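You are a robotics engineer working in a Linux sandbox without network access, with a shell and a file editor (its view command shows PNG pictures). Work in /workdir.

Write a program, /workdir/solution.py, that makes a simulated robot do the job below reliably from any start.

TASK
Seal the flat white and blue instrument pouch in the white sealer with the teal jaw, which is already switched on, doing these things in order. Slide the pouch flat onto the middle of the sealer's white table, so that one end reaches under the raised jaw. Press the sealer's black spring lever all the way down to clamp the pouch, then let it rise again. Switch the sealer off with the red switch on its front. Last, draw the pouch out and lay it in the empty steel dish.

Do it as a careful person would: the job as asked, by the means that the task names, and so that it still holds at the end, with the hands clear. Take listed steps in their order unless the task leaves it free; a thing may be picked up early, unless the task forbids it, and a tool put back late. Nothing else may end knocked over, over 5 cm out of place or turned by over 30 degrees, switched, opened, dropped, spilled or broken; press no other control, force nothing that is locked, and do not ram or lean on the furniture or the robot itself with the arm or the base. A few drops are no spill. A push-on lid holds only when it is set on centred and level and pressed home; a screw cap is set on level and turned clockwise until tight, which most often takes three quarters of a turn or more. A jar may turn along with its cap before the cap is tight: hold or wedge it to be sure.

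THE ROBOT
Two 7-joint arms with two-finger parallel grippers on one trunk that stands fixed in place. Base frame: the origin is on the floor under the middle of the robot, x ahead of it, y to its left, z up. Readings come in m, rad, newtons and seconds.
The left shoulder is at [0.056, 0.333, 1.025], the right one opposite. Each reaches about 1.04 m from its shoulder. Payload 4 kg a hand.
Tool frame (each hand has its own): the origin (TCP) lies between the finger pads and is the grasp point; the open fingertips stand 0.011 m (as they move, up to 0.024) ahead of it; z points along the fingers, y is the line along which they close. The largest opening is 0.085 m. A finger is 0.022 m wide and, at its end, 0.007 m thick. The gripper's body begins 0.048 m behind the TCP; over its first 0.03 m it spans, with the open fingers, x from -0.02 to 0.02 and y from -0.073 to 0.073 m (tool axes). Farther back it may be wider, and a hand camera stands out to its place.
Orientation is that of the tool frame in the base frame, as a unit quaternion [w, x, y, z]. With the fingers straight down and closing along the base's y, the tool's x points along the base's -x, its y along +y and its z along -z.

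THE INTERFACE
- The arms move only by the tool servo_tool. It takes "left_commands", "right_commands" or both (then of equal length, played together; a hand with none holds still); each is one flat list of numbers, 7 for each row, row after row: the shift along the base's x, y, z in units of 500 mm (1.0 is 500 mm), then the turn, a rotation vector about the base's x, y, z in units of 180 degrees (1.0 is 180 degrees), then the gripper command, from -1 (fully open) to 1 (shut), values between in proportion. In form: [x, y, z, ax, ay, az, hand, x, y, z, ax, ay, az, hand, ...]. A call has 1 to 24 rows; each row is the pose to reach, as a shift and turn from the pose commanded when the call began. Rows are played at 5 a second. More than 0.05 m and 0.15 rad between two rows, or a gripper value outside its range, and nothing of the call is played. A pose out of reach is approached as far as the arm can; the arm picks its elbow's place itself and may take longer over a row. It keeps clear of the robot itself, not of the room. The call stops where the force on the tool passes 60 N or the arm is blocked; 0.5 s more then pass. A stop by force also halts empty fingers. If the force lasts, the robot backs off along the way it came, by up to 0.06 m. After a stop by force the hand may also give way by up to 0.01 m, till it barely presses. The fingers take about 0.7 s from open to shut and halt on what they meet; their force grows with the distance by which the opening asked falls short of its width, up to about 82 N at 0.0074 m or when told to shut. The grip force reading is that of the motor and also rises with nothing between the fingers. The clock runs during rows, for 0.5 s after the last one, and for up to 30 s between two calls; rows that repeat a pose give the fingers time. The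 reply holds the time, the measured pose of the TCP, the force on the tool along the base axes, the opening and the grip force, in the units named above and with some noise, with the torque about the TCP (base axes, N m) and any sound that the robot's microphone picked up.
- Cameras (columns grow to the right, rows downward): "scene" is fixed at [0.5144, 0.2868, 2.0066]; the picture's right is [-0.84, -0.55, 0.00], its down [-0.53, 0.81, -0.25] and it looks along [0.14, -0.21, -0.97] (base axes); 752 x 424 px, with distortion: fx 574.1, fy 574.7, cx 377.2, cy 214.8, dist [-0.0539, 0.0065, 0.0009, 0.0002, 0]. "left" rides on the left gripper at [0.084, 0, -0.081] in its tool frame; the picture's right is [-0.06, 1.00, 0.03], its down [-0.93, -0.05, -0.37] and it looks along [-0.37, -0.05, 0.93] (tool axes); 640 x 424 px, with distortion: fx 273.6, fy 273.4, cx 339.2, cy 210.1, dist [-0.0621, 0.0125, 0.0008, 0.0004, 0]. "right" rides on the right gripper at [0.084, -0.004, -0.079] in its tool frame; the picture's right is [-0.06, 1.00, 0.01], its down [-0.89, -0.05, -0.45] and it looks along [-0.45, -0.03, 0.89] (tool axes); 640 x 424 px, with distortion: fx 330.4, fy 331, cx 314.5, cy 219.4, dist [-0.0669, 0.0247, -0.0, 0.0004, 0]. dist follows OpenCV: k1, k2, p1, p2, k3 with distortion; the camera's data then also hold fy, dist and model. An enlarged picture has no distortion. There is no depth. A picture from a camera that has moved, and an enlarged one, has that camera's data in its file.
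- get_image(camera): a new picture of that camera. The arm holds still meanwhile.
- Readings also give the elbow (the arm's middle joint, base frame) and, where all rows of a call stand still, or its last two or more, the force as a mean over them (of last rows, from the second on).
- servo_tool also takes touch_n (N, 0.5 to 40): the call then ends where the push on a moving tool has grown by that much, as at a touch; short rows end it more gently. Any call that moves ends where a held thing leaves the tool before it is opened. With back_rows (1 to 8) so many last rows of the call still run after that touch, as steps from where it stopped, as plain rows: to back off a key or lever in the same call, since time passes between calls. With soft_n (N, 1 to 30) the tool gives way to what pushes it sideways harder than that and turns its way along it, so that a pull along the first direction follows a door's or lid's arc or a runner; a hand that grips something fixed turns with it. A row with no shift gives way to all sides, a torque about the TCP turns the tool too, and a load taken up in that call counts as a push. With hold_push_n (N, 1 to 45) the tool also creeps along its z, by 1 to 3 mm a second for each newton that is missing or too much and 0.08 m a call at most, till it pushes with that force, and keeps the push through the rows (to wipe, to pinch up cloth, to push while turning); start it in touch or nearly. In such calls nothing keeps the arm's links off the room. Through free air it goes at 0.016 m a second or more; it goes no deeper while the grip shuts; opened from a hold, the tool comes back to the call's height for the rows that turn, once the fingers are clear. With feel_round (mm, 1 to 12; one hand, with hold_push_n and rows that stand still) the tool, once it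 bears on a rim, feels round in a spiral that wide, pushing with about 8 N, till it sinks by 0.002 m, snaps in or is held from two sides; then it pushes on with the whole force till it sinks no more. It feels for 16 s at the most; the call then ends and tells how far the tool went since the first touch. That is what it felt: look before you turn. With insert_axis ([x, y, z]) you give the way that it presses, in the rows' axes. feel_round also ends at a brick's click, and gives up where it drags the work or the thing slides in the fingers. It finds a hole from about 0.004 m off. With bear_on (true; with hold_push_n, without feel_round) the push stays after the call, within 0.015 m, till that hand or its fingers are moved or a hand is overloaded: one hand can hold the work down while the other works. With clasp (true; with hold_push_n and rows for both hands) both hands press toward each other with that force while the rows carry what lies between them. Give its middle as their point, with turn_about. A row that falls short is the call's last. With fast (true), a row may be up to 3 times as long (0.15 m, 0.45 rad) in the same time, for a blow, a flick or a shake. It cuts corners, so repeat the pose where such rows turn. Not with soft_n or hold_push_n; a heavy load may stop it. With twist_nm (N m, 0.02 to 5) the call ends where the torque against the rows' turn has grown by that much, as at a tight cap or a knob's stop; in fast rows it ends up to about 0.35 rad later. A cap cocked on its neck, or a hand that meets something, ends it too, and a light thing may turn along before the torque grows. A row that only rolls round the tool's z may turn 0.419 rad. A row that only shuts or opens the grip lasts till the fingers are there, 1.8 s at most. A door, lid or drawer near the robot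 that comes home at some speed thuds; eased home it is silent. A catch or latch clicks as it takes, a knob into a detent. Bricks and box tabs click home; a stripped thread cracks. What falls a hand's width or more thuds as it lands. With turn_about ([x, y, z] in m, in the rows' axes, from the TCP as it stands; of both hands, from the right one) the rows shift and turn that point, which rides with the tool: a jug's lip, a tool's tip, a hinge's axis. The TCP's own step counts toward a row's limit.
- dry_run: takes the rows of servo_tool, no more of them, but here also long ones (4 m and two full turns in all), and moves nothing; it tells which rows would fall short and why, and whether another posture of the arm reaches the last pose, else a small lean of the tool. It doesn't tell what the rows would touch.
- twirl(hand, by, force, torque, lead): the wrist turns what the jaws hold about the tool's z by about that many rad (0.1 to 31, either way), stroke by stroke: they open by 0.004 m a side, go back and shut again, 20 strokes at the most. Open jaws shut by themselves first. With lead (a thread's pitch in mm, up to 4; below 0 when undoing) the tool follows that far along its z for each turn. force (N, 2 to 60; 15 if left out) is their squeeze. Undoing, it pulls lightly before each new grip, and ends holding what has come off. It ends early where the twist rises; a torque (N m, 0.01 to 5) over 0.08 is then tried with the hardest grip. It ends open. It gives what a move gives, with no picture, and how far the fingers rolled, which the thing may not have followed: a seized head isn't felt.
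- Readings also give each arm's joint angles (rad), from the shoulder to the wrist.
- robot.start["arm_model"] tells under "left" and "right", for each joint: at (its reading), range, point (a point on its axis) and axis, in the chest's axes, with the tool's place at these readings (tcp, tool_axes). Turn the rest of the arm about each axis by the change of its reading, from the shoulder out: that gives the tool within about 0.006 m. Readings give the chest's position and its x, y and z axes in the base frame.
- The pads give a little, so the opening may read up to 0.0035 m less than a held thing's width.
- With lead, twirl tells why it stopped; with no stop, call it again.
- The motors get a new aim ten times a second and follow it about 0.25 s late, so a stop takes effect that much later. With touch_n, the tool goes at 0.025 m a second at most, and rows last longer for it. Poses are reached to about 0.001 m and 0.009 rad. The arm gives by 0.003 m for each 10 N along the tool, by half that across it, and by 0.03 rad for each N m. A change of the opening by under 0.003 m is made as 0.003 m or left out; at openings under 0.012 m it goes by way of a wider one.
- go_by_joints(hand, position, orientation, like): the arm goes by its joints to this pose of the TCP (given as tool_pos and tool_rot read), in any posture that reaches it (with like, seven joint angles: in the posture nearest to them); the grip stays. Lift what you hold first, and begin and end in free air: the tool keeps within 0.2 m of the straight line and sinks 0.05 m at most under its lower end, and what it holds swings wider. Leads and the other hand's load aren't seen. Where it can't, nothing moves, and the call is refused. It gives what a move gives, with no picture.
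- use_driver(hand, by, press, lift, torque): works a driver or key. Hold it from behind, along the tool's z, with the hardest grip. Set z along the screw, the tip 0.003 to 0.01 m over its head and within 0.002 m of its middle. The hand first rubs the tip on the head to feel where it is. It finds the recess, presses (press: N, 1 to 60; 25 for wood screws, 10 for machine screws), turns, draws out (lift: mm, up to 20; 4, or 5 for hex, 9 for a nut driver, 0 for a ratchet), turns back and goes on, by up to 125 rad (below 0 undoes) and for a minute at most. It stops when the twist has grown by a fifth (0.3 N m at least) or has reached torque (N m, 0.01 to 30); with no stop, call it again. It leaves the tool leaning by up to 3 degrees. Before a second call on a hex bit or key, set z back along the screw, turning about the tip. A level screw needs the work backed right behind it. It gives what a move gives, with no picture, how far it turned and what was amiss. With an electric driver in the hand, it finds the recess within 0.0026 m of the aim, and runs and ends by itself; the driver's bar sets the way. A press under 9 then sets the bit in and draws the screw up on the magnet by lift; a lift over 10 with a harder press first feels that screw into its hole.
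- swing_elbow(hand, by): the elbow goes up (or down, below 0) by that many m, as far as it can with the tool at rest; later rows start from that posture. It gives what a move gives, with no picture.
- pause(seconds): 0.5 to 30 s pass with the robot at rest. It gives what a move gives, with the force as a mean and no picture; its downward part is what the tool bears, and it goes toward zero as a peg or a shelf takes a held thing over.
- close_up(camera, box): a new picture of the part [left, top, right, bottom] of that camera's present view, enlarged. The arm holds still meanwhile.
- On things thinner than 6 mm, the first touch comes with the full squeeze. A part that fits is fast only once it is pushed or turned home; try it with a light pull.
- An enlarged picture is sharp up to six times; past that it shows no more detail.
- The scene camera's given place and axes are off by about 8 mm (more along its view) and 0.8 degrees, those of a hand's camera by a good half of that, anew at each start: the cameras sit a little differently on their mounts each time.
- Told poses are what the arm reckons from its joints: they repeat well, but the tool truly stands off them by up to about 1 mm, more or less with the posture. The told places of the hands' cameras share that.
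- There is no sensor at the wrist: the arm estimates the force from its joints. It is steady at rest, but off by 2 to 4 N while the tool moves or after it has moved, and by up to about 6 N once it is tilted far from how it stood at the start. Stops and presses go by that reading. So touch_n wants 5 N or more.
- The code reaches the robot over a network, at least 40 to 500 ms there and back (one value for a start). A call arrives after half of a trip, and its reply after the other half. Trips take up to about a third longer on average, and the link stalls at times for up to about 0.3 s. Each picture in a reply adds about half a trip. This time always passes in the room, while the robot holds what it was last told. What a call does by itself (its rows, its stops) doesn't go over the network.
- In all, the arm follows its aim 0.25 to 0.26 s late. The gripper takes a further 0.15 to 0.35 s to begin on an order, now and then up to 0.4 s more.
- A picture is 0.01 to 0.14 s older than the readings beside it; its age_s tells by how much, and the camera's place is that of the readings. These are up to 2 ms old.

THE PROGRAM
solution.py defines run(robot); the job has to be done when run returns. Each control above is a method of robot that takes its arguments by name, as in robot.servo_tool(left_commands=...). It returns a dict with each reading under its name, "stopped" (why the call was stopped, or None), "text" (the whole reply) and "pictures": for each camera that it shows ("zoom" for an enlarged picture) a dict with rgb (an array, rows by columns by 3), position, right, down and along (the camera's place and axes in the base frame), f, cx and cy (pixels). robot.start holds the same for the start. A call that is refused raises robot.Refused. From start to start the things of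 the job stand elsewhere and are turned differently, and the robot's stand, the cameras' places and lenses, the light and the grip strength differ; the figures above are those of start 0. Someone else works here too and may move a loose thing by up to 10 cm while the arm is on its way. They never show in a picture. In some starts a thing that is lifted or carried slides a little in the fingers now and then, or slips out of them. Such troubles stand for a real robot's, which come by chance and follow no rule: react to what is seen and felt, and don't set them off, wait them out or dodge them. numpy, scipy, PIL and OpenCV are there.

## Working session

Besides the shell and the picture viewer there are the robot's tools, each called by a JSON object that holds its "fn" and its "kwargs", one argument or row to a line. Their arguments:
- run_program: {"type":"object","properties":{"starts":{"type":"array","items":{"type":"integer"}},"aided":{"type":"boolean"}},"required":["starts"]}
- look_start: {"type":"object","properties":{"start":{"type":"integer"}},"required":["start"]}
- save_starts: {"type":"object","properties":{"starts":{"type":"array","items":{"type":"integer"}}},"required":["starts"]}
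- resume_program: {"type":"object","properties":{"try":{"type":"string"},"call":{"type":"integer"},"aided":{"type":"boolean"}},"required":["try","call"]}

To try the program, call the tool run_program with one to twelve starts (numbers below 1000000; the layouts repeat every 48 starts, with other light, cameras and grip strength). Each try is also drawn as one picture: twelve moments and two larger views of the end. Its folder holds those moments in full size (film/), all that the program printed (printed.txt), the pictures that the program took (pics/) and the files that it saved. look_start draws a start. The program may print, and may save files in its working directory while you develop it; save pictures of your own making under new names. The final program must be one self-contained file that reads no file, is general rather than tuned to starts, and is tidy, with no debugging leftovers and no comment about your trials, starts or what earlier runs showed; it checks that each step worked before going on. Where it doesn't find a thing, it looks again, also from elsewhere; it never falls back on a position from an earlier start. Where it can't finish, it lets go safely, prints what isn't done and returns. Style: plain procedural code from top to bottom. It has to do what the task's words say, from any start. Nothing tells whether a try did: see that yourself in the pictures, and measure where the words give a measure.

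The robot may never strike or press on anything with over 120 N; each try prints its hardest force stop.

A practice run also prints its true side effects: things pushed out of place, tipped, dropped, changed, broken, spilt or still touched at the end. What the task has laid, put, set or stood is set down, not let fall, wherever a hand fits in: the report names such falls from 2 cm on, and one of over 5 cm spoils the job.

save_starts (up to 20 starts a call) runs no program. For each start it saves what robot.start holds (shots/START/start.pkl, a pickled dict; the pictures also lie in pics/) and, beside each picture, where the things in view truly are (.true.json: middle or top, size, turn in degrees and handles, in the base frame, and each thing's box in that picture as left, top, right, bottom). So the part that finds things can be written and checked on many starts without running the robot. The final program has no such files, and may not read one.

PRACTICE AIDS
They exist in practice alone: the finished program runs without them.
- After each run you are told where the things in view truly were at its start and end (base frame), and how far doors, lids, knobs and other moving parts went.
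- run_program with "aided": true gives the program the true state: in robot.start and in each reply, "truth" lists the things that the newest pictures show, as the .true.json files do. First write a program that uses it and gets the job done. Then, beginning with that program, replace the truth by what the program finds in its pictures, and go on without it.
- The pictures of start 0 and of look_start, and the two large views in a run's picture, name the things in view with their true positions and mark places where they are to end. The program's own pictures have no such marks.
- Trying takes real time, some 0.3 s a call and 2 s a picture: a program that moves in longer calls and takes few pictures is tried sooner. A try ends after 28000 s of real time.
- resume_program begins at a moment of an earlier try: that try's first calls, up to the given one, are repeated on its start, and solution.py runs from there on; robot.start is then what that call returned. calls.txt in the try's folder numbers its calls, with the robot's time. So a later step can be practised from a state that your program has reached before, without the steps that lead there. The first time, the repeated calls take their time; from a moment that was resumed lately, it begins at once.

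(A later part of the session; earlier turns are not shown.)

```bash
cd /workdir; cat src/build.sh; wc -l src/p1.py src/p2.py src/p3.py src/harness.py; cat src/p1.py
```

```text
cd /workdir/src; if [ "$1" = final ]; then cat p1.py p2.py p3.py > ../solution.py; else cat p1.py p2.py p3.py harness.py $2 > ../solution.py; fi; python3 -m py_compile ../solution.py && wc -l ../solution.py; rm -rf ../__pycache__
  289 src/p1.py
  164 src/p2.py
  568 src/p3.py
   67 src/harness.py
 1088 total
"""Seals the instrument pouch, switches the sealer off and lays the pouch in the steel dish.

The pouch is too thin to pinch off a top. So fingertips slide it until one end overhangs, and a hand takes
that end by its faces. A place is (x, y, z, heading, scale); a pose is (position, rotation) of a TCP.
"""
from contextlib import suppress
from types import SimpleNamespace

import cv2
import numpy as np
from scipy.optimize import least_squares
from scipy.spatial.transform import Rotation as Rot

UP = np.array([0.0, 0.0, 1.0])
DEG = np.pi / 180
CELL = 0.0025  # side of a cell in plan views
WIDE, LOOSE, ASTRIDE, AJAR = 0.085, 0.046, 0.033, 0.03  # openings: to look, to let down, to slide, to take
SHALLOW, STEEP = 20 * DEG, 52 * DEG  # slopes of the held pouch: over an edge, over the dish
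PARKED = {'left': np.array([0.29, 0.41, 1.15]), 'right': np.array([0.38, -0.33, 1.13])}

# Shapes, in each thing's own axes (ahead, left, up) and before its measured scale.
POUCH_HALF = np.array([0.085, 0.0375])
BLISTER = [(0.0653, 0.0), (0.0618, 0.011), (0.036, 0.0185), (0.0, 0.0197), (-0.036, 0.0185), (-0.0618, 0.011)]
DISH_HALF, DISH_FLOOR, DISH_RIM = np.array([0.09, 0.05]), 0.004, 0.016
TABLE_HALF, TABLE_HEIGHT = np.array([0.105, 0.109]), 0.05
LEVER_PIVOT, LEVER_ARM, LEVER_TRAVEL = np.array([0.14, 0, 0.03]), np.array([-0.105, 0, 0.09]), 28 * DEG
ROCKER = np.array([-0.1126, -0.075, -0.022])


# ---------------------------------------------------------------- geometry

def wrap(angle, period=2 * np.pi):
    return (angle + period / 2) % period - period / 2


def at(place, points):
    """Base-frame position of points given in a place's axes."""
    return place[:3] + place[4] * np.asarray(points, float) @ Rot.from_euler('z', place[3]).as_matrix().T


def within(place, points):
    """Inverse of at()."""
    return (points - place[:3]) @ Rot.from_euler('z', place[3]).as_matrix() / place[4]


def shifted(place, ahead=0.0, left=0.0, up=0.0, turn=0.0):
    return np.r_[at(place, [ahead, left, up]), place[3] + turn, place[4]]


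def facing(place, heading):
    """The same place of a two-ended thing, named by the end that points nearer to the heading."""
    return np.r_[place[:3], heading + wrap(place[3] - heading, np.pi), place[4]]


def apart(a, b):
    """How far the pouch's ends travel at most between two places."""
    return np.linalg.norm((a - b)[..., :2], axis=-1) + POUCH_HALF[0] * abs(wrap((a - b)[..., 3], np.pi))


def close(a, b, distance, angle):
    return np.linalg.norm((a - b)[:2]) < distance and abs(wrap(a[3] - b[3], np.pi)) < angle


def frame(heading, dip, roll=0.0):
    """Tool rotation with the fingers along a heading and dipped below level; roll 0 has the camera on top."""
    return Rot.from_euler('ZYZ', [heading, np.pi / 2 + dip, np.pi + roll])


def tip_lead(opening):
    """How far the fingertips stand ahead of the TCP."""
    return np.sqrt(0.0575 ** 2 - (opening / 2 - 0.0056) ** 2) - 0.033


def tips_on(point, heading, dip, opening):
    """Pose in which the lowest edge of the fingertips rests on a point."""
    rotation = frame(heading, dip)
    return point - rotation.apply([-0.011 if dip < 85 * DEG else 0, 0, tip_lead(opening)]), rotation


def corner_on(point, heading, dip):
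    """Pose in which the foremost edge of the shut fingertips is at a point."""
    rotation = frame(heading, dip)
    return point - rotation.apply([0.011, 0, tip_lead(0)]), rotation


def drawn_back(pose, back, up=0.0):
    return pose[0] - pose[1].apply([0, 0, back]) + up * UP, pose[1]


def dense(path, step=0.04):
    """The poses after a path's first, with more between them so that they lie a step apart at most."""
    poses = []
    for (a, a_turn), (b, b_turn) in zip(path, path[1:]):
        turn = (b_turn * a_turn.inv()).as_rotvec()
        n = 1 + int(max(np.linalg.norm(b - a) / step, np.linalg.norm(turn) / min(0.13, 7 * step)))
        poses += [(a + (b - a) * i / n, Rot.from_rotvec(turn * i / n) * a_turn) for i in range(1, n + 1)]
    return poses


# ---------------------------------------------------------------- pictures

def project(pic, points):
    d = points - pic['position']
    z = np.maximum(d @ pic['along'], 1e-3)
    x, y = np.clip(d @ pic['right'] / z, -3, 3), np.clip(d @ pic['down'] / z, -3, 3)
    k1, k2, p1, p2, k3 = pic.get('dist', np.zeros(5))
    r = np.minimum(x * x + y * y, 3.0)
    s = 1 + r * (k1 + r * (k2 + r * k3))
    return np.stack([pic['cx'] + pic['f'] * (x * s + 2 * p1 * x * y + p2 * (r + 2 * x * x)),
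                     pic['cy'] + pic.get('fy', pic['f']) * (y * s + p1 * (r + 2 * y * y) + 2 * p2 * x * y)], -1)


def shade(pic, kind):
    """One number a pixel: its brightness, the log of that, or how blue, teal or red it is."""
    r, g, b = cv2.split(cv2.GaussianBlur(np.asarray(pic['rgb'], np.float32), (0, 0), 0.7))
    grey = (r + g + b) / 3 + 15
    if kind == 'light':
        return grey / 128
    if kind == 'log':
        return np.log(grey)
    return {'blue': b - r, 'teal': np.minimum(g, b) - r, 'red': r - np.maximum(g, b)}[kind] / grey


def sample(image, pixels):
    pixels = pixels.astype(np.float32)
    return cv2.remap(image, pixels[..., 0], pixels[..., 1], cv2.INTER_LINEAR, borderMode=cv2.BORDER_REPLICATE)


def in_view(pic, pixels, margin=1):
    rows, columns = pic['rgb'].shape[:2]
    return ((pixels >= margin) & (pixels <= [columns - 1 - margin, rows - 1 - margin])).all(-1)


def patch(plan, x0, x1, y0, y1):
    """For each cell of a plan view, the mean over a rectangle that lies so far from it."""
    size = [2 * int(abs(d) / CELL / 2) + 1 for d in (x1 - x0, y1 - y0)]
    shift = [-round(c / 2 / CELL) for c in (y0 + y1, x0 + x1)]
    return np.roll(cv2.blur(plan, size), shift, (0, 1))


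def rate_pouch(blue, log):
    """A long pale blue blister between white margins, and a deep blue stripe ahead of it."""
    margins = [(x, x + 0.04, s * 0.025, s * 0.035) for x in (-0.055, -0.02, 0.02) for s in (-1, 1)]
    white = np.max([patch(blue, *m) for m in margins + [(-0.082, -0.072, -0.03, 0.03)]], 0)
    blister = np.min([patch(blue, x, x + 0.036, -0.015, 0.015) for x in (-0.054, -0.018, 0.018)], 0)
    stripe = np.min([patch(blue, 0.068, 0.075, s * 0.01, s * 0.034) for s in (-1, 1)], 0)
    even = np.exp(-np.ptp([patch(log, *m) for m in margins], axis=0))
    return even * np.sqrt(np.maximum(blister - white, 0) * np.maximum(stripe - white, 0))


def rate_dish(log):
    """Four sharp rim lines round a smooth floor."""
    gx, gy = [cv2.Sobel(log, -1, i, 1 - i, scale=0.125) for i in (1, 0)]
    ends, sides = np.abs(gx) - np.abs(gy), np.abs(gy) - np.abs(gx)
    rims = [patch(ends, s * 0.083, s * 0.092, -0.035, 0.035) for s in (-1, 1)]
    rims += [patch(sides, 0, e * 0.075, s * 0.043, s * 0.052) for s in (-1, 1) for e in (-1, 1)]
    floor = patch(np.hypot(gx, gy), -0.06, 0.06, -0.024, 0.024)
    return np.exp(np.mean(np.log(np.maximum(rims, 1e-4)), 0)) - floor


def rate_sealer(table, teal, bar):
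    """Two teal cheeks, a teal jaw between them and a black bar above, behind a white table."""
    plain = patch(teal, -0.07, -0.03, -0.08, 0.08)
    cheeks = [patch(teal, 0.095, 0.15, s * 0.145, s * 0.165) for s in (-1, 1)]
    colour = (cheeks[0] + cheeks[1] + patch(teal, 0.06, 0.09, -0.12, 0.12)) / 3 - plain
    black = np.max([patch(bar, 0.027, 0.043, y - 0.03, y + 0.03) for y in (-0.1, 0, 0.1)], 0)
    return np.sqrt(np.maximum(colour, 0) * np.maximum(patch(table, -0.09, -0.01, -0.1, 0.1) - black, 0))


def edge(kind, a, b, n):
    """n points from a to b. Seen from the camera, the shade is higher on the left of that way."""
    a, b = np.array(a, float), np.array(b, float)
    return [(kind, p, p + 0.001 * (b - a) / np.linalg.norm(b - a)) for p in np.linspace(a, b, n)]


def outline(kind, corners, z):
    """Edges of a level polygon: anticlockwise where the shade is higher inside it, else clockwise."""
    corners = [np.array([x, y, z]) for x, y in corners]
    return [point for a, b in zip(corners, corners[1:] + corners[:1])
            for point in edge(kind, a + 0.15 * (b - a), b - 0.15 * (b - a), 2 + int(np.linalg.norm(b - a) / 0.006))]


def oblong(near, far, half_width):
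    return [(near, -half_width), (far, -half_width), (far, half_width), (near, half_width)]


POUCH = dict(name='pouch', layers=[('blue', 0), ('log', 0)], rate=rate_pouch, headings=range(0, 360, 6),
             edges=outline('blue', BLISTER + [(-x, -y) for x, y in BLISTER], 0.001)
             + outline('blue', oblong(0.0685, 0.0755, 0.0358), 0.001))
DISH = dict(name='dish', layers=[('log', 0.014)], rate=rate_dish, headings=range(0, 180, 4),
            edges=outline('log', oblong(-0.0875, 0.0875, 0.0473)[::-1], 0.015))
SEALER = dict(name='sealer', layers=[('log', 0), ('teal', 0.04), ('log', 0.12)], rate=rate_sealer,
              headings=range(-44, 45, 2),
              edges=outline('blue', oblong(0.072, 0.085, 0.121)[::-1], 0)
              + edge('log', (-0.095, -0.109, -0.002), (0.03, -0.109, -0.002), 20)
              + edge('log', (0.03, 0.109, -0.002), (-0.095, 0.109, -0.002), 20))


def search(pic, thing, zone, extent):
    """The best-rated places for a thing in a level zone, best first and well apart."""
    n = int((np.hypot(*extent) + 0.19) / CELL)
    x, y = np.meshgrid(*[np.arange(-n, n + 1) * CELL] * 2)
    grid = at(zone, np.stack([x, y, 0 * x], -1))
    plans = [sample(shade(pic, kind), project(pic, grid + height * UP)) for kind, height in thing['layers']]
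    seen = np.float32(in_view(pic, project(pic, grid)) & (abs(x) <= extent[0]) & (abs(y) <= extent[1]))
    peaks, places = [], []
    for heading in thing['headings']:
        turn = cv2.getRotationMatrix2D((n, n), heading, 1)
        valid, *turned = [cv2.warpAffine(plan, turn, x.shape) for plan in [seen] + plans]
        rating = np.where(valid > 0.5, thing['rate'](*turned), np.float32(-np.inf))
        for _ in range(3):
            _, best, _, (column, row) = cv2.minMaxLoc(rating)
            if best > -1:
                peaks.append((best, shifted(shifted(zone, turn=heading * DEG), x[row, column], y[row, column])))
                cv2.circle(rating, (column, row), 24, -1, cv2.FILLED)
    for _, place in sorted(peaks, key=lambda peak: -peak[0]):
        if all(apart(place, other) > 0.06 for other in places):
            places.append(place)
    return places or [zone]


def fit(pic, edges, pixels_of, guess, spread, reaches):
    """Moves a model's edges onto those of the picture. Returns its numbers and the share that matches."""
    kinds, points, ahead = [np.array(column) for column in zip(*edges)]
    images = {kind: shade(pic, kind) for kind in set(kinds)}
    change = np.zeros(len(guess))
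    for reach in reaches:
        pixels = pixels_of(guess + change * spread, points)
        along = pixels_of(guess + change * spread, ahead) - pixels
        normal = along[:, ::-1] * [1, -1] / (np.linalg.norm(along, axis=1, keepdims=True) + 1e-9)
        steps = np.arange(-reach - 1, reach + 1.01, 0.25)
        lines = pixels[:, None] + steps[:, None] * normal[:, None]
        values = sum(sample(image, lines) * (kinds == kind)[:, None] for kind, image in images.items())
        rise = values[:, 8:] - values[:, :-8]
        peak = (rise * (1 - 0.3 * (steps[4:-4] / reach) ** 2)).argmax(1)
        weight = np.maximum(rise, 0) ** 2 * (np.abs(np.arange(rise.shape[1]) - peak[:, None]) <= 6) + 1e-12
        found = pixels + normal * (weight @ steps[4:-4] / weight.sum(1))[:, None]
        usable = in_view(pic, found, 3) & (rise.max(1) > 0.035)

        def misses(c):
            return ((pixels_of(guess + c * spread, points) - found) * normal).sum(1)[usable]

        change = least_squares(lambda c: np.r_[misses(c), 0.5 * c.repeat(4)], change,
                               loss='cauchy', f_scale=max(0.5, reach / 5)).x
    return guess + change * spread, np.sum(np.abs(misses(change)) < 1.5) / len(points)


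def tilted(numbers, points):
    """Like at(), for a place that is followed by a pitch and a roll."""
    return at(numbers, Rot.from_euler('YX', numbers[5:]).apply(points))


def measure(pic, thing, place, height=0.0, size=0.0, tilt=0.0):
    """A thing's place, pitch and roll and the share that matches, given how unsure height, size and tilt are."""
    return clearest(fit(pic, thing['edges'], lambda numbers, points: project(pic, tilted(numbers, points)),
                        np.r_[place, 0, 0], [0.03, 0.03, height, 0.3, size, tilt, tilt], reaches)
                    for reaches in ((14, 7, 4, 2), (6, 4, 2)))


def clearest(fits):
    return max(fits, key=lambda found: found[1])


def corrected(pic, error):
    """The picture with its camera shifted and turned by six numbers, in the camera's own axes."""
    axes = np.array([pic['right'], pic['down'], pic['along']])
    right, down, along = Rot.from_rotvec(error[3:] @ axes).apply(axes)
    return dict(pic, position=pic['position'] + error[:3] @ axes, right=right, down=down, along=along)


def mount_error(pic, pose, opening):
    """How a hand's camera truly sits, from the outline of its own finger pads, and the share that matches."""
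    y, z = opening / 2, tip_lead(opening)
    edges = []
    for a, b, n in [((-0.011, y, z - 0.03), (-0.011, y, z - 0.004), 12), ((-0.008, y, z), (0.008, y, z), 10),
                    ((0.011, y + 0.0014, z - 0.003), (0.011, y + 0.0014, z - 0.025), 10)]:
        ends = pose[0] + pose[1].apply([a, b, np.multiply(b, (1, -1, 1)), np.multiply(a, (1, -1, 1))])
        edges += edge('light', *ends[:2], n) + edge('light', *ends[2:], n)
    _, points, ahead = [np.array(column) for column in zip(*edges)]
    along = project(pic, ahead) - project(pic, points)
    normal = 3 * along[:, ::-1] * [1, -1] / np.linalg.norm(along, axis=1, keepdims=True)
    shifts = np.mgrid[-14:15, -14:15, -18:19:2].reshape(3, -1).T / 1000
    pixels = project(pic, points - (shifts @ [pic['right'], pic['down'], pic['along']])[:, None])
    log = shade(pic, 'log')
    contrast = np.minimum(sample(log, pixels + normal) - sample(log, pixels - normal), 1.2).mean(1)
    return fit(pic, edges, lambda error, p: project(corrected(pic, error), p),
               np.r_[shifts[contrast.argmax()], 0, 0, 0], [0.01] * 3 + [0.004] * 3, (5, 3, 2))
```

```bash
cd /workdir; cat src/p2.py; cat src/harness.py
```

```text
# ---------------------------------------------------------------- arm postures

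def forward(arm, joints):
    """For many postures at once: the TCP, the tool's axes, and each joint's point and axis."""
    turn, shift = np.tile(np.eye(3), (len(joints), 1, 1)), arm['chest']
    points, axes = [], []
    for j, (axis, point) in enumerate(zip(arm['axis'], arm['point'])):
        points.append(turn @ point + shift)
        axes.append(turn @ axis)
        turn = turn @ Rot.from_rotvec(np.outer(joints[:, j] - arm['at'][j], axis)).as_matrix()
        shift = points[-1] - turn @ point
    return turn @ arm['tcp'] + shift, turn @ arm['tool_axes'].T, np.stack(points, 1), np.stack(axes, 1)


def solve(arm, joints, pose, steps):
    """Steps postures toward a pose. Returns them, how far each misses, and their elbows' rise over the shoulder."""
    for _ in range(steps):
        tcp, tool, points, axes = forward(arm, joints)
        miss = np.hstack([pose[0] - tcp, 0.3 * (pose[1] * Rot.from_matrix(tool).inv()).as_rotvec()])
        slopes = np.concatenate([np.cross(axes, tcp[:, None] - points), 0.3 * axes], 2)
        change = (slopes @ np.linalg.solve(slopes.swapaxes(1, 2) @ slopes + 1e-4 * np.eye(6), miss[..., None]))[..., 0]
        joints = joints + change / np.maximum(1, np.abs(change).max(1, keepdims=True) / 0.5)
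    return joints, np.linalg.norm(miss, axis=1), points[:, 3, 2] - points[:, 1, 2]


def ease(arm, joints, path):
    """How easily each posture runs a path (below 0: not at all): joints off their ends, smooth, elbow high."""
    room, lowest = np.full(len(joints), 0.6), np.inf
    for pose in path[:1] + dense(path):
        after, miss, rise = solve(arm, joints, pose, 4)
        room = np.min([room, (after - arm['range'][:, 0]).min(1), (arm['range'][:, 1] - after).min(1),
                       4 * (rise - 0.05), 0.9 - 1.5 * np.abs(after - joints).max(1), 1 - miss / 0.002], 0)
        joints, lowest = after, np.minimum(lowest, rise)
    return room * (0.4 + 2 * np.maximum(lowest, 0))


def postures(arm, path, least):
    """Up to three unlike postures at a path's first pose that run it with at least that ease, best first."""
    seeds = np.random.default_rng(0).uniform(*arm['range'].T, (150, 7)) * [0.5, 0.5, 0.5, 1, 1, 1, 1]
    joints = wrap(solve(arm, seeds, path[0], 30)[0])
    rating = ease(arm, joints, path)
    chosen = []
    for i in np.argsort(0.03 * np.abs(joints[:, :3]).sum(1) - rating):
        if rating[i] > least and all(np.abs(joints[i] - other).max() > 1 for other in chosen):
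            chosen.append(joints[i])
    return chosen[:3]


# ---------------------------------------------------------------- motion

def pose_of(job, hand):
    return np.array(job.now[hand + '_tool_pos']), Rot.from_quat(np.roll(job.now[hand + '_tool_rot'], -1))


def rows(job, hand, poses):
    position, rotation = pose_of(job, hand)
    return {hand + '_commands': [float(number) for p, r in poses for number in (
        *(p - position) / 0.5, *(r * rotation.inv()).as_rotvec() / np.pi, 1 - 2 * job.opening[hand] / WIDE)]}


def servo(job, hand, path, opening=None, step=0.04, **options):
    """Plays a path. Returns why the robot stopped on it, or None."""
    if opening is not None:
        job.opening[hand] = opening
    poses = dense([pose_of(job, hand)] + path, step)
    for first in range(0, len(poses), 22):
        job.now = job.robot.servo_tool(**rows(job, hand, poses[first:first + 22]), **options)
        if job.now['stopped']:
            break
    return job.now['stopped']


def move(job, hand, path, **options):
    """Plays a path whose end has to be reached. An arm that sets out under load needs a second go at that."""
    for part in (path, path[-1:], path[-1:]):
        stopped = servo(job, hand, part, **options)
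        if stopped:
            raise RuntimeError(f'the {hand} hand was stopped ({stopped})')
        position, rotation = pose_of(job, hand)
        if np.linalg.norm(position - path[-1][0]) < 0.003 and (rotation.inv() * path[-1][1]).magnitude() < 0.04:
            return
    raise RuntimeError(f'the {hand} hand fell short')


def grip(job, hand, opening):
    servo(job, hand, [pose_of(job, hand)] * 3, opening)


def by_joints(job, hand, pose, joints):
    """Goes to a pose by the joints, in the posture nearest to a given one. Returns whether the robot agreed."""
    try:
        job.now = job.robot.go_by_joints(hand=hand, position=pose[0].tolist(), like=list(map(float, joints)),
                                         orientation=np.roll(pose[1].as_quat(), 1).tolist())
    except job.robot.Refused:
        return False
    return True


def change_posture(job, hand, pose, joints):
    """Like by_joints(), but by way of a straight wrist where the robot finds no way to bend it over at once."""
    if by_joints(job, hand, pose, joints):
        return True
    halfway = (joints + job.now[hand + '_joint angles']) / 2 * [1, 1, 1, 1, 1, 0, 1]
    tcp, tool, _, _ = forward(job.arms[hand], halfway[None])
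    return by_joints(job, hand, (tcp[0], Rot.from_matrix(tool[0])), halfway) and by_joints(job, hand, pose, joints)


def park(job, hands=('left', 'right')):
    """Draws hands back from the work and up to their own side."""
    for hand in hands:
        position, rotation = pose_of(job, hand)
        home = PARKED[hand], upright(rotation)
        if position[2] < home[0][2] - 0.1:
            servo(job, hand, [drawn_back((position, rotation), 0.02, home[0][2] - 0.1 - position[2])])
        if np.linalg.norm(position - home[0]) > 0.02:
            servo(job, hand, [home])
        if np.linalg.norm(pose_of(job, hand)[0] - home[0]) > 0.02:
            by_joints(job, hand, home, job.now[hand + '_joint angles'])


def upright(rotation):
    """The nearest rotation with the fingers straight down."""
    fingers = rotation.apply(UP)
    return Rot.from_quat([*np.cross(fingers, -UP), 1 - fingers[2]]) * rotation


def in_reach(job, hand, path):
    return 'fall short' not in job.robot.dry_run(**rows(job, hand, path))['text']


def nearer_first(y):
    return ('left', 'right') if y > -0.05 else ('right', 'left')


def engage(job, choices):
    """Of choices (hand, path, ...), returns the first that a hand runs with ease, and readies that hand for it."""
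    for least in (0.2, 0.02):
        for choice in choices:
            hand, path = choice[:2]
            arm, now = job.arms[hand], np.array([job.now[hand + '_joint angles']])
            if ease(arm, now, [pose_of(job, hand)] + path)[0] > least:
                park(job, set(PARKED) - {hand})
                if in_reach(job, hand, path):
                    return choice
            ready = PARKED[hand], upright(path[0][1])
            for joints in postures(arm, [ready] + path, least):
                park(job)
                if change_posture(job, hand, ready, joints) and in_reach(job, hand, path):
                    return choice
    raise RuntimeError('no arm reaches there')


def go(job, hand, pose, opening=WIDE):
    engage(job, [(hand, [pose])])
    move(job, hand, [pose], opening=opening)


def touch(job, hand, pose, opening, doubt):
    """Lowers the fingertips onto a surface that is expected at a pose, give or take a height."""
    if not (servo(job, hand, [drawn_back(pose, 0, doubt)], opening, step=0.01, touch_n=8)
            or servo(job, hand, [drawn_back(pose, 0, -doubt)], step=0.0025, touch_n=6)):
        raise RuntimeError('the fingers met nothing where a surface should be')




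import json as _json, time as _time, sys as _sys, traceback as _tb
_LOG = open('log.txt', 'w', buffering=1)
_TR = {}
def _log(*a): print(*a, file=_LOG)
def _where():
    f = _sys._getframe(2); n = []
    while f:
        if not f.f_code.co_name.startswith('_') and f.f_code.co_name in globals(): n.append(f.f_code.co_name)
        f = f.f_back
    return '/'.join([x for x in n[::-1] if x not in ('run', 'servo', 'move', 'attempt')])
class _Proxy:
    def __init__(s, r):
        s.r = r; s.start = r.start; s.Refused = r.Refused; s.n = 0; s._p = None; s.last = {}
        for t in r.start.get('truth') or []: _TR[t['name']] = t
    def __getattr__(s, name):
        def _call(**kw):
            s.n += 1
            try: r = getattr(s.r, name)(**kw)
            except s.Refused as e:
                s.n -= 1; _log(s.n, _where(), name, 'REFUSED', e); raise
            for t in r.get('truth') or []: _TR[t['name']] = t
            h = kw.get('hand') or ('left' if 'left_commands' in kw else 'right')
            if 'clock' in r:
                s.last = {k: v for k, v in r.items() if k not in ('pictures', 'truth', 'text')}
                _log(s.n, _where(), name[:3], h[0], r['clock'], np.round(r[h + '_tool_pos'], 4).tolist(), 'F', r[h + '_ft_force'], 'o', r[h + '_opening'], r[h + '_gripper_force'], 'q', np.round(r[h + '_joint angles'], 1).tolist(), r.get('heard') or '', (r['stopped'] or '')[:110], *[v for k, v in r.items() if 'reach' in k])
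                p = _TR.get('instrument pouch')
                if p and p != getattr(s, '_p'):
                    s._p = p; R = Rot.from_quat(np.roll(r[h + '_tool_rot'], -1))
                    _log('      TRUE', p['centre'], p['yaw'] + 90, p['tilt'], p['foot_top_z'], 'intool', (1000 * R.inv().apply(np.array(p['centre']) - r[h + '_tool_pos'])).round(0))
                if 'lever' in _where() and _TR: _log('      LEVER', _TR['sealer lever']['now'])
            elif name == 'dry_run':
                if 'short' in r['text']: _log(s.n, _where(), 'DRY', r['text'][:200])
            else:
                p = _TR.get('instrument pouch'); d = _TR.get('instrument dish')
                _log(s.n, _where(), name, kw['camera'], *(['P', p['centre'], p['yaw'] + 90, p['tilt'], p['foot_top_z'], 'D', d['centre'], d['yaw']] if p else []))
                with open('pics.jsonl', 'a') as f: print(_json.dumps(dict(n=s.n, where=_where(), cam=kw['camera'], kind=name, now=s.last, truth=_TR)), file=f)
            return r
        return _call
_measure = measure
def measure(pic, thing, place, **kw):
    v, k = _measure(pic, thing, place, **kw)
    t = _TR.get({'pouch': 'instrument pouch', 'dish': 'instrument dish', 'sealer': 'sealer table'}[thing['name']]); e = ''
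    if t:
        c = t.get('top') or t['centre'][:2] + [t['foot_top_z'][0]]
        e = 'err %s %.1f' % (((v[:3] - c) * 1000).round(1), wrap(v[3] / DEG - t['yaw'] - (0 if thing['name'] == 'dish' else 90), 180))
    _log('   MEASURE', thing['name'], v[:3].round(4), 'hd %.1f sc %.3f tilt %.1f %.1f share %.2f' % (v[3] / DEG, v[4], v[5] / DEG, v[6] / DEG, k), e)
    return v, k
_mount = mount_error
def mount_error(*a):
    e, k = _mount(*a); _log('   MOUNT', (e[:3] * 1000).round(1), (e[3:] / DEG).round(2), 'share %.2f' % k); return e, k
_fe = feel_edge
def feel_edge(*a):
    e = _fe(*a); _log('   EDGE', e.round(3), 'hd %.1f' % (e[3] / DEG)); return e
_sr = see_rocker
def see_rocker(*a):
    e = _sr(*a); t = _TR.get('pouch sealer power switch', {}); _log('   ROCKER', np.round(e, 4), t.get('now'), t.get('pivot')); return e
_la = lever_angle
def lever_angle(*a):
    e = _la(*a); _log('   ANGLE %.1f' % (e / DEG)); return e
_run = run
def run(robot):
    t = _time.process_time()
    try: _run(_Proxy(robot))
    except Exception: _log(_tb.format_exc()); raise
    _log('cpu', _time.process_time() - t)
```

```bash
cd /workdir; cat -n src/p3.py | sed -n 1,420p
```

```text
     1	# ---------------------------------------------------------------- finding things
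     2	
     3	def look(job, camera):
     4	    return corrected(job.robot.get_image(camera=camera)['pictures'][camera], job.mounts[camera])
     5	
     6	
     7	def look_closely(job, camera, pic, point, radius=0.15):
     8	    """An enlarged picture of what lies round a point."""
     9	    half = radius * pic['f'] / ((point - pic['position']) @ pic['along'])
    10	    box = np.clip(project(pic, point) + [[-half], [half]], 0, pic['rgb'].shape[1::-1])
    11	    reply = job.robot.close_up(camera=camera, box=box.astype(int).ravel().tolist())
    12	    return corrected(reply['pictures']['zoom'], job.mounts[camera])
    13	
    14	
    15	def recognise(pic, thing, near, doubt):
    16	    """The place of a thing that lies within some distance of a guess, or None. The pouch may lean on something."""
    17	    guess = search(pic, thing, np.r_[near[:4], 1], (doubt, doubt))[0]
    18	    flat, share = measure(pic, thing, guess, size=0.03)
    19	    if thing is POUCH and (share < 0.8 or abs(flat[4] - 1) > 0.08):
    20	        leaning, better = measure(pic, thing, guess, height=0.03, tilt=0.4)
    21	        if better > 0.85:
    22	            return leaning[:5]
    23	    return flat[:5] if share > 0.5 and abs(flat[4] - 1) < 0.12 else None
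    24	
    25	
    26	def find(job, thing, zones):
    27	    """Looks for a thing with the scene camera and, if that doesn't show it, with the hands from several sides."""
    28	    park(job)
    29	    for camera, y in [('scene', None), ('left', 0.25), ('right', -0.05), ('right', -0.3), ('scene', None)]:
    30	        if camera != 'scene':
    31	            go(job, camera, (np.array([0.46, y, 1.15]), frame(0, 45 * DEG)))
    32	        pic = look(job, camera)
    33	        for zone, extent in zones:
    34	            place = search(pic, thing, zone, extent)
    35	            if in_view(pic, project(pic, place[:3])):
    36	                place = recognise(look_closely(job, camera, pic, place[:3]), thing, place, 0.02)
    37	                if place is not None:
    38	                    return place
    39	    raise RuntimeError(f"the {thing['name']} was not found")
    40	
    41	
    42	def counter_zone(job):
    43	    """The level of the counter, between the robot and the sealer."""
    44	    return np.array([job.sealer[0] - 0.2, 0.05, job.sealer[2] - TABLE_HEIGHT * job.sealer[4], 0, 1]), (0.23, 0.6)
    45	
    46	
    47	def calibrate(job, hand, view):
    48	    """Learns how a hand's camera sits, with the bare counter behind the fingers. Returns the picture."""
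    49	    best = 0.0, None, None
    50	    for aside in (0, -0.04, 0.04):
    51	        go(job, hand, (view[0] + [0, aside, 0], view[1]))
    52	        pic = job.robot.get_image(camera=hand)['pictures'][hand]
    53	        error, share = mount_error(pic, pose_of(job, hand), job.now[hand + '_opening'])
    54	        if share > best[0]:
    55	            best = share, error, pic
    56	        if share > 0.9:
    57	            break
    58	    if best[0] < 0.55:
    59	        raise RuntimeError(f'the {hand} camera does not show its fingers clearly')
    60	    job.mounts[hand] = best[1]
    61	    return corrected(best[2], best[1])
    62	
    63	
    64	def sealer_view(sealer):
    65	    return at(sealer, [-0.17, 0, 0.08]), frame(sealer[3], 33 * DEG)
    66	
    67	
    68	def measure_sealer(job):
    69	    """Finds the sealer, measures it with the left camera and takes its height by touch."""
    70	    rough = find(job, SEALER, [(np.array([0.8, 0, job.now['chest position'][2] - 0.115, 0, 1]), (0.3, 0.55))])
    71	    rough[4] = 1
    72	    pic = calibrate(job, 'left', sealer_view(rough))
    73	    sealer, share = clearest(measure(pic, SEALER, shifted(rough, x, y), height=0.02)
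    74	                             for x in (0, -0.02, 0.02) for y in (0, -0.02, 0.02))
    75	    if share > 0.7:
    76	        spot = tips_on(at(sealer, [-0.05, 0, 0]), sealer[3], 50 * DEG, ASTRIDE)
    77	        go(job, 'left', drawn_back(spot, 0, 0.04), ASTRIDE)
    78	        touch(job, 'left', spot, ASTRIDE, 0.02)
    79	        sealer[2] += pose_of(job, 'left')[0][2] - spot[0][2]
    80	        move(job, 'left', [drawn_back(spot, 0, 0.04), sealer_view(sealer)])
    81	        sealer, share = measure(pic, SEALER, sealer[:5], size=0.03)
    82	    if share <= 0.7:
    83	        raise RuntimeError('the sealer is not clear in the hand camera')
    84	    job.sealer = sealer[:5]
    85	
    86	
    87	def feel_edge(job, things):
    88	    """The counter's front edge, as a place that heads into the counter, from three touches clear of some things."""
    89	    level, points = counter_zone(job)[0][2], []
    90	    for y in sorted(np.arange(-0.3, 0.37, 0.01), key=lambda y: abs(y - 0.12)):
    91	        if len(points) < 3 and all(abs(y - t[1]) > 0.125 for t in things) and all(abs(y - p[1]) > 0.075 for p in points):
    92	            start = max([0.37] + [p[0] - 0.02 - 0.25 * abs(y - p[1]) for p in points])
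    93	            path = [corner_on(np.array([x, y, level + z]), 0, 80 * DEG) for x, z in
    94	                    ((start, 0.06), (start, 0.01), (start, -0.01), (job.sealer[0] - 0.25, -0.01))]
    95	            hand, _ = engage(job, [(hand, path[:3]) for hand in nearer_first(y)])
    96	            move(job, hand, path[:2], opening=0)
    97	            if not servo(job, hand, path[2:], step=0.003, touch_n=7):
    98	                raise RuntimeError("the fingers did not meet the counter's edge")
    99	            position, rotation = pose_of(job, hand)
   100	            points.append(position + rotation.apply([0.011, 0, tip_lead(0)]))
   101	            move(job, hand, [(position + [-0.02, 0, up], rotation) for up in (0, 0.07)])
   102	    x, y, _ = np.transpose(points)
   103	    line = np.polyfit(y, x, 1)
   104	    if np.ptp(np.polyval(line, y) - x) > 0.006:
   105	        raise RuntimeError("the touches on the counter's edge are not in line")
   106	    return np.array([line[1], 0, level, -np.arctan(line[0]), 1])
   107	
   108	
   109	def measure_counter(job):
   110	    job.edge = feel_edge(job, [find(job, thing, [counter_zone(job)]) for thing in (POUCH, DISH)])
   111	    calibrate(job, 'right', (at(job.edge, [0.11, 0, 0.16]), frame(job.edge[3], 40 * DEG)))
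   112	
   113	
   114	# ---------------------------------------------------------------- sliding the pouch
   115	
   116	def on_table(job, place):
   117	    return bool((np.abs(within(job.sealer, place[:3])[:2]) < TABLE_HALF).all())
   118	
   119	
   120	def over_dish(job, place):
   121	    return bool((np.abs(within(job.dish, place[:3])[:2]) < DISH_HALF).all())
   122	
   123	
   124	def grounded(job, place):
   125	    """A place at the height of the sealer's table or of the counter, whichever lies under it."""
   126	    return np.r_[place[:2], job.sealer[2] if on_table(job, place) else job.edge[2], place[3:]]
   127	
   128	
   129	def matched(goal, pouch):
   130	    """A goal with the pouch's scale, and with the one of its two headings that is nearer to the pouch's."""
   131	    return np.r_[facing(goal, pouch[3])[:4], pouch[4]]
   132	
   133	
   134	def crowding(job, places):
   135	    """By how much the pouch at each place comes too near to the dish, the sealer and the counter's edge."""
   136	    ahead, left = np.mgrid[-1:1:7j, -1:1:3j].reshape(2, -1) * POUCH_HALF[:, None]
   137	    cos, sin = np.cos(places[..., 3:4]), np.sin(places[..., 3:4])
   138	    points = places[..., None, :3] + np.stack([cos * ahead - sin * left, sin * ahead + cos * left, 0 * cos * left], -1)
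   139	    total = np.maximum(0, 0.09 - within(job.edge, places[..., :3])[..., 0])
   140	    for thing, half in ((job.dish, DISH_HALF), (job.sealer, TABLE_HALF)):
   141	        total = total + np.maximum(0, 0.025 - (np.abs(within(thing, points)[..., :2]) - half).max(-1).min(-1))
   142	    return total
   143	
   144	
   145	def next_stop(job, pouch, goal):
   146	    """Where the next stroke ends, on the best of many two-legged routes over the counter."""
   147	    chance = np.random.default_rng(0)
   148	    bends = pouch + chance.random((400, 1)) * (goal - pouch) + chance.normal(size=(400, 5)) * [0.07, 0.07, 0, 0, 0]
   149	    bends = np.vstack([goal, bends[apart(pouch, bends) > 0.03]])
   150	    cost = sum(apart(a, b) * (1 + 100 * crowding(job, np.linspace(a, b, 8)).mean(0))
   151	               for a, b in ((pouch, bends), (bends, goal)))
   152	    cost[1:] += 0.05
   153	    bend = bends[cost.argmin()]
   154	    return pouch + (bend - pouch) / (1 + int(apart(pouch, bend) / 0.16))
   155	
   156	
   157	def stroke(pouch, target, dip, turn):
   158	    """Above the pouch, on it all the way to a little past the target, as the arm gives, and above that.
   159	
   160	    The pouch turns with the fingers only while it slides, so an upright hand zigzags where the way is too short
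   161	    for the turn. A hand that is turned across the pouch reaches behind the blister.
   162	    """
   163	    way = np.linalg.norm((target - pouch)[:2])
   164	    target = target + (target - pouch) * [1, 1, 0, 0, 0] * 0.004 / max(way, 0.002)
   165	    lacking = 0.2 * abs(target[3] - pouch[3]) - way if dip > 85 * DEG else 0
   166	    sways = [0] + [0.012, -0.012] * round(lacking / 0.045) + [0]
   167	    places = [shifted(place, left=sway, turn=turn) for place, sway in zip(np.linspace(pouch, target, len(sways)), sways)]
   168	    poses = [tips_on(at(place, [0.027 * abs(np.sin(turn)), 0, 0.003]), place[3], dip, ASTRIDE) for place in places]
   169	    back = 0.07 + 0.07 * np.cos(dip)
   170	    return [drawn_back(poses[0], back)] + poses + [drawn_back(poses[-1], back)]
   171	
   172	
   173	def ready_stroke(job, pouch, target):
   174	    """Brings an open hand above the pouch, upright where it reaches so. Returns the hand, its dip and its turn."""
   175	    along, foremost = [wrap(pouch[3], period) - pouch[3] for period in (np.pi, np.pi / 2)]
   176	    if on_table(job, target):
   177	        styles = [(35 * DEG, along)]
   178	    else:
   179	        styles = [(90 * DEG, 0), (55 * DEG, along if over_dish(job, target) else foremost), (55 * DEG, foremost)]
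   180	    hand, path, style = engage(job, [(hand, stroke(pouch, target, *style), style)
   181	                                     for style in styles for hand in nearer_first(pouch[1])])
   182	    move(job, hand, path[:1], opening=WIDE)
   183	    return hand, style
   184	
   185	
   186	def drag(job, hand, path, push, expected=None):
   187	    """Sets two fingertips astride the blister, where they wedge, and runs a stroke while pressing so many newtons.
   188	
   189	    Returns whether it did: the stroke is left out if the pouch is no longer seen at an expected place.
   190	    """
   191	    push, present = max(2.0, push + job.now[hand + '_ft_force'][2]), True
   192	    touch(job, hand, path[1], ASTRIDE, 0.014)
   193	    if expected is not None:
   194	        seen, share = measure(look(job, hand), POUCH, expected)
   195	        present = share > 0.35 and close(seen[:5], expected, 0.01, 10 * DEG)
   196	    if present:
   197	        rise = pose_of(job, hand)[0][2] - path[1][0][2]
   198	        servo(job, hand, [drawn_back(pose, 0, rise) for pose in path[1:2] + path[1:-1]], step=0.006,
   199	              hold_push_n=push, insert_axis=[0, 0, -1])
   200	    servo(job, hand, [drawn_back(pose_of(job, hand), 0, 0.022)])
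   201	    return present
   202	
   203	
   204	def slide(job, goal, distance, angle):
   205	    """Slides the pouch in strokes till it is seen within a distance and an angle of a place."""
   206	    dragged = True
   207	    for _ in range(18):
   208	        pouch, job.pouch = job.pouch, None
   209	        goal = matched(goal, pouch)
   210	        target = goal if on_table(job, goal) else grounded(job, next_stop(job, pouch, goal))
   211	        hand, style = ready_stroke(job, pouch, target)
   212	        seen = recognise(look(job, hand), POUCH, grounded(job, pouch), 0.13)
   213	        if seen is None:
   214	            raise RuntimeError('the pouch is not where it was')
   215	        job.pouch = facing(seen, pouch[3])
   216	        job.pouch_scales.append(seen[4])
   217	        if close(seen, goal, distance, angle):
   218	            return
   219	        if close(seen, pouch, 0.035, 20 * DEG):
   220	            false_alarm = not dragged and close(seen, pouch, 0.004, 4 * DEG)
   221	            dragged = drag(job, hand, stroke(job.pouch, target, *style), 7, None if false_alarm else seen)
   222	            job.pouch = target if dragged else job.pouch
   223	    raise RuntimeError('the pouch does not slide to its place')
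   224	
   225	
   226	def table_station(job, turn=0.0):
   227	    """Where the pouch lies on the sealer's table with its near end overhanging."""
   228	    return shifted(shifted(job.sealer, -TABLE_HALF[0] - 0.035, turn=turn), POUCH_HALF[0])
   229	
   230	
   231	def counter_station(job):
   232	    """Where the pouch overhangs the counter's front edge, with room behind it to turn."""
   233	    spots = np.array([[shifted(job.edge, 0.1, y - job.edge[1], turn=turn) for turn in np.arange(0, 3.1, 0.4)]
   234	                      for y in np.arange(0.06, 0.3, 0.02)])
   235	    station = shifted(spots[(crowding(job, spots).max(1) + 0.1 * spots[:, 0, 1]).argmin(), 0], -0.065)
   236	    station[3] = np.clip(3 * (station[1] - 0.1), job.edge[3], 0.5)
   237	    return station
   238	
   239	
   240	def bring_to_edge(job):
   241	    """Slides the pouch till its near end overhangs the front of what it lies on."""
   242	    if on_table(job, job.pouch):
   243	        station = table_station(job, np.clip(wrap(job.pouch[3] - job.sealer[3], np.pi), -0.4, 0.4))
   244	    else:
   245	        station = counter_station(job)
   246	        job.pouch = facing(job.pouch, -60 * DEG)
   247	        if not close(job.pouch, station, 0.03, 15 * DEG):
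   248	            slide(job, shifted(station, 0.065), 0.025, 20 * DEG)
   249	    slide(job, station, 0.007, 12 * DEG)
   250	    job.pouch = facing(job.pouch, station[3])
   251	
   252	
   253	def locate_pouch(job):
   254	    if job.pouch is None:
   255	        job.pouch = grounded(job, find(job, POUCH, [counter_zone(job), (shifted(job.sealer, -0.04), (0.07, 0.11))]))
   256	    job.pouch = facing(job.pouch, job.sealer[3])
   257	
   258	
   259	# ---------------------------------------------------------------- carrying the pouch
   260	
   261	def propped(place, slope, dip, opening, side, depth=0.017, lift=0.0):
   262	    """Pose in which the lower finger props up the near end of a pouch whose far end stays where it lies."""
   263	    near = at(place, POUCH_HALF[0] * np.array([1 - 2 * np.cos(slope), 0, 2 * np.sin(slope)])) + lift * UP
   264	    return (near + frame(place[3], dip).apply([opening / 2, 0, depth - tip_lead(opening)]),
   265	            frame(place[3], dip, side * 90 * DEG))
   266	
   267	
   268	def scoop(place, side):
   269	    """From above and behind an overhanging end to under it, and up till the pouch lies along the fingers."""
   270	    return ([propped(shifted(place, back), 0, SHALLOW, AJAR, side, lift=lift)
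   271	             for back, lift in ((-0.05, 0.1), (-0.035, -0.006), (0, -0.006))]
   272	            + [propped(place, slope * DEG, SHALLOW, AJAR, side) for slope in (0, 7.5, 15)])
   273	
   274	
   275	def carry(job, source, target, slope, side):
   276	    """From a grip at one place to above another, with the pouch's far end just higher than the sealer's table."""
   277	    first, middle = source.copy(), (source + target) / 2
   278	    first[:3] = at(job.edge, np.maximum(within(job.edge, first[:3]), [0.08, -np.inf, -np.inf]))
   279	    middle[:3] = at(job.edge, np.minimum(within(job.edge, middle[:3]), [0.13, np.inf, np.inf]))
   280	    return [propped(place, dip, dip, 0, side, lift=job.sealer[2] + 0.012 - place[2])
   281	            for place, dip in ((first, SHALLOW), (middle, (SHALLOW + slope) / 2), (target, slope))]
   282	
   283	
   284	def lowering(place, side):
   285	    """Stands the far end against the dish's wall, lets the near end down on the lower finger, and draws that out."""
   286	    return ([propped(shifted(place, ahead), STEEP, STEEP, 0, side, lift=0.003) for ahead in (-0.012, 0.002)]
   287	            + [propped(shifted(place, 0.002), slope * DEG, STEEP, LOOSE, side, depth) for slope, depth in
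   288	               ((44, 0.014), (34, 0.013), (24, 0.012), (14, 0.012), (8, 0.008), (8, -0.02))])
   289	
   290	
   291	def take(job, hand, side):
   292	    """Takes the pouch's overhanging end by its faces."""
   293	    path, job.pouch = scoop(job.pouch, side), None
   294	    move(job, hand, path[:2], opening=AJAR, step=0.03)
   295	    if not servo(job, hand, path[2:], step=0.01, touch_n=10):
   296	        grip(job, hand, 0)
   297	        if job.now[hand + '_opening'] > 0.0003:
   298	            job.held = SimpleNamespace(hand=hand, scoop=path, way=path[-1:])
   299	            return
   300	        grip(job, hand, AJAR)
   301	        servo(job, hand, path[:1:-1], step=0.01)
   302	    servo(job, hand, path[1::-1])
   303	    raise RuntimeError('the fingers missed the pouch')
   304	
   305	
   306	def convey(job, path, step):
   307	    """Carries the pouch along a path, and makes sure at each pose that it is still between the fingers."""
   308	    for pose in path:
   309	        move(job, job.held.hand, [pose], step=step)
   310	        job.held.way.append(pose)
   311	        if job.now[job.held.hand + '_opening'] < 0.0003:
   312	            job.held = None
   313	            raise RuntimeError('the pouch slipped out of the fingers')
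   314	
   315	
   316	def release(job, way_out):
   317	    hand, job.held = job.held.hand, None
   318	    grip(job, hand, AJAR)
   319	    servo(job, hand, way_out, step=0.012)
   320	
   321	
   322	def transfer(job, target):
   323	    """Carries the pouch from one place where it overhangs to another."""
   324	    source, target = job.pouch, matched(target, job.pouch)
   325	    hand, _, side = engage(job, [(hand, scoop(source, side) + carry(job, source, target, SHALLOW, side)
   326	                                  + scoop(target, side)[::-1], side) for hand in ('right', 'left') for side in (1, -1)])
   327	    take(job, hand, side)
   328	    convey(job, carry(job, source, target, SHALLOW, side), 0.025)
   329	    convey(job, [propped(target, SHALLOW, SHALLOW, 0, side, lift=0.002)], 0.01)
   330	    release(job, scoop(target, side)[::-1])
   331	    job.pouch = target
   332	
   333	
   334	def dish_floor(job, heading):
   335	    return np.r_[facing(shifted(job.dish, up=DISH_FLOOR), heading)[:4], np.median(job.pouch_scales)]
   336	
   337	
   338	def ways_to_dish(job):
   339	    """Choices (hand, path, target, side) for taking the pouch into the dish, the camera turned toward the robot."""
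   340	    choices = []
   341	    for hand in ('right', 'left'):
   342	        for heading in facing(job.dish, -25 * DEG)[3] + np.array([0, np.pi, -np.pi]):
   343	            target = dish_floor(job, heading)
   344	            choices += [(hand, scoop(job.pouch, side) + carry(job, job.pouch, target, STEEP, side) + lowering(target, side),
   345	                         target, side) for side in (1, -1) if -135 * DEG < side * heading < 30 * DEG]
   346	    return choices
   347	
   348	
   349	def aim_at_dish(job, target, side):
   350	    """Looks at the dish from above it, pouch in hand, till two looks in a row agree. Returns the pouch's place."""
   351	    misses = [(-0.03, 0), (0, 0.03), (0, -0.03)]
   352	    for _ in range(6):
   353	        dish = recognise(look(job, job.held.hand), DISH, job.dish, 0.13)
   354	        if dish is None and not misses:
   355	            break
   356	        if dish is None:
   357	            spot = shifted(target, *misses.pop(0))
   358	        else:
   359	            job.dish = dish
   360	            before, target = target, dish_floor(job, target[3])
   361	            spot = target
   362	            if close(target, before, 0.004, 2 * DEG):
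   363	                return target
   364	        convey(job, carry(job, spot, spot, STEEP, side)[-1:], 0.02)
   365	    raise RuntimeError('the dish is not clear in the hand camera')
   366	
   367	
   368	def let_down(job, path):
   369	    hand = job.held.hand
   370	    if not in_reach(job, hand, path):
   371	        raise RuntimeError('the arm does not reach into the dish')
   372	    convey(job, [drawn_back(path[0], 0, 0.018)], 0.01)
   373	    servo(job, hand, path[:2], step=0.004, touch_n=6)
   374	    grip(job, hand, 0.024)
   375	    job.held = None
   376	    servo(job, hand, path[2:3] * 3, LOOSE, step=0.006)
   377	    servo(job, hand, path[3:], step=0.006, touch_n=12)
   378	    servo(job, hand, [drawn_back(pose_of(job, hand), 0.03), drawn_back(pose_of(job, hand), 0.03, 0.07)], step=0.02)
   379	
   380	
   381	def see_into_dish(job):
   382	    """Finds the dish and the pouch on it. Returns whether the pouch lies flat on the dish's floor."""
   383	    view = job.dish[:3] + [-0.05, 0, 0.12], frame(0, 65 * DEG)
   384	    hand, _ = engage(job, [(hand, [view]) for hand in ('right', 'left')])
   385	    move(job, hand, [view], opening=WIDE)
   386	    pic, job.pouch = look(job, hand), None
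   387	    dish, share = clearest(measure(pic, DISH, guess) for guess in (job.dish, search(pic, DISH, job.dish, (0.13, 0.13))[0]))
   388	    if share > 0.7:
   389	        job.dish = dish[:5]
   390	    guess = search(pic, POUCH, shifted(dish_floor(job, 0), up=0.005), (0.1, 0.1))[0]
   391	    pouch, share = measure(look_closely(job, hand, pic, guess[:3], 0.12), POUCH,
   392	                           measure(pic, POUCH, guess, height=0.02)[0][:5], height=0.02, tilt=0.2)
   393	    if share < 0.6 or not over_dish(job, pouch):
   394	        raise RuntimeError('the pouch is not in the dish')
   395	    job.pouch = facing(pouch[:5], -60 * DEG)
   396	    sides = tilted(pouch, np.vstack([np.eye(3), -np.eye(3)]) * np.r_[POUCH_HALF, 0])
   397	    return sides[:, 2].max() < job.dish[2] + DISH_RIM - 0.004
   398	
   399	
   400	def stand_clear(job):
   401	    """Takes a pouch that is still held back to where it lay, or else straight down, and parks both hands."""
   402	    with suppress(job.robot.Refused):
   403	        if job.held:
   404	            hand, way_out = job.held.hand, job.held.scoop[::-1]
   405	            if servo(job, hand, job.held.way[::-1], step=0.02) or servo(job, hand, way_out[:1]):
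   406	                servo(job, hand, [drawn_back(pose_of(job, hand), 0, -0.1)], step=0.005, touch_n=8)
   407	                way_out = [drawn_back(pose_of(job, hand), 0.04, -0.02)]
   408	            release(job, way_out)
   409	        park(job)
   410	
   411	
   412	# ---------------------------------------------------------------- the steps
   413	
   414	def insert_pouch(job):
   415	    """Sets the pouch square on the front of the sealer's table and slides it to the middle, one end under the jaw."""
   416	    job.dish = find(job, DISH, [counter_zone(job)])
   417	    locate_pouch(job)
   418	    if not (on_table(job, job.pouch) and close(job.pouch, job.sealer, np.inf, 6 * DEG)):
   419	        bring_to_edge(job)
   420	        transfer(job, table_station(job))
```

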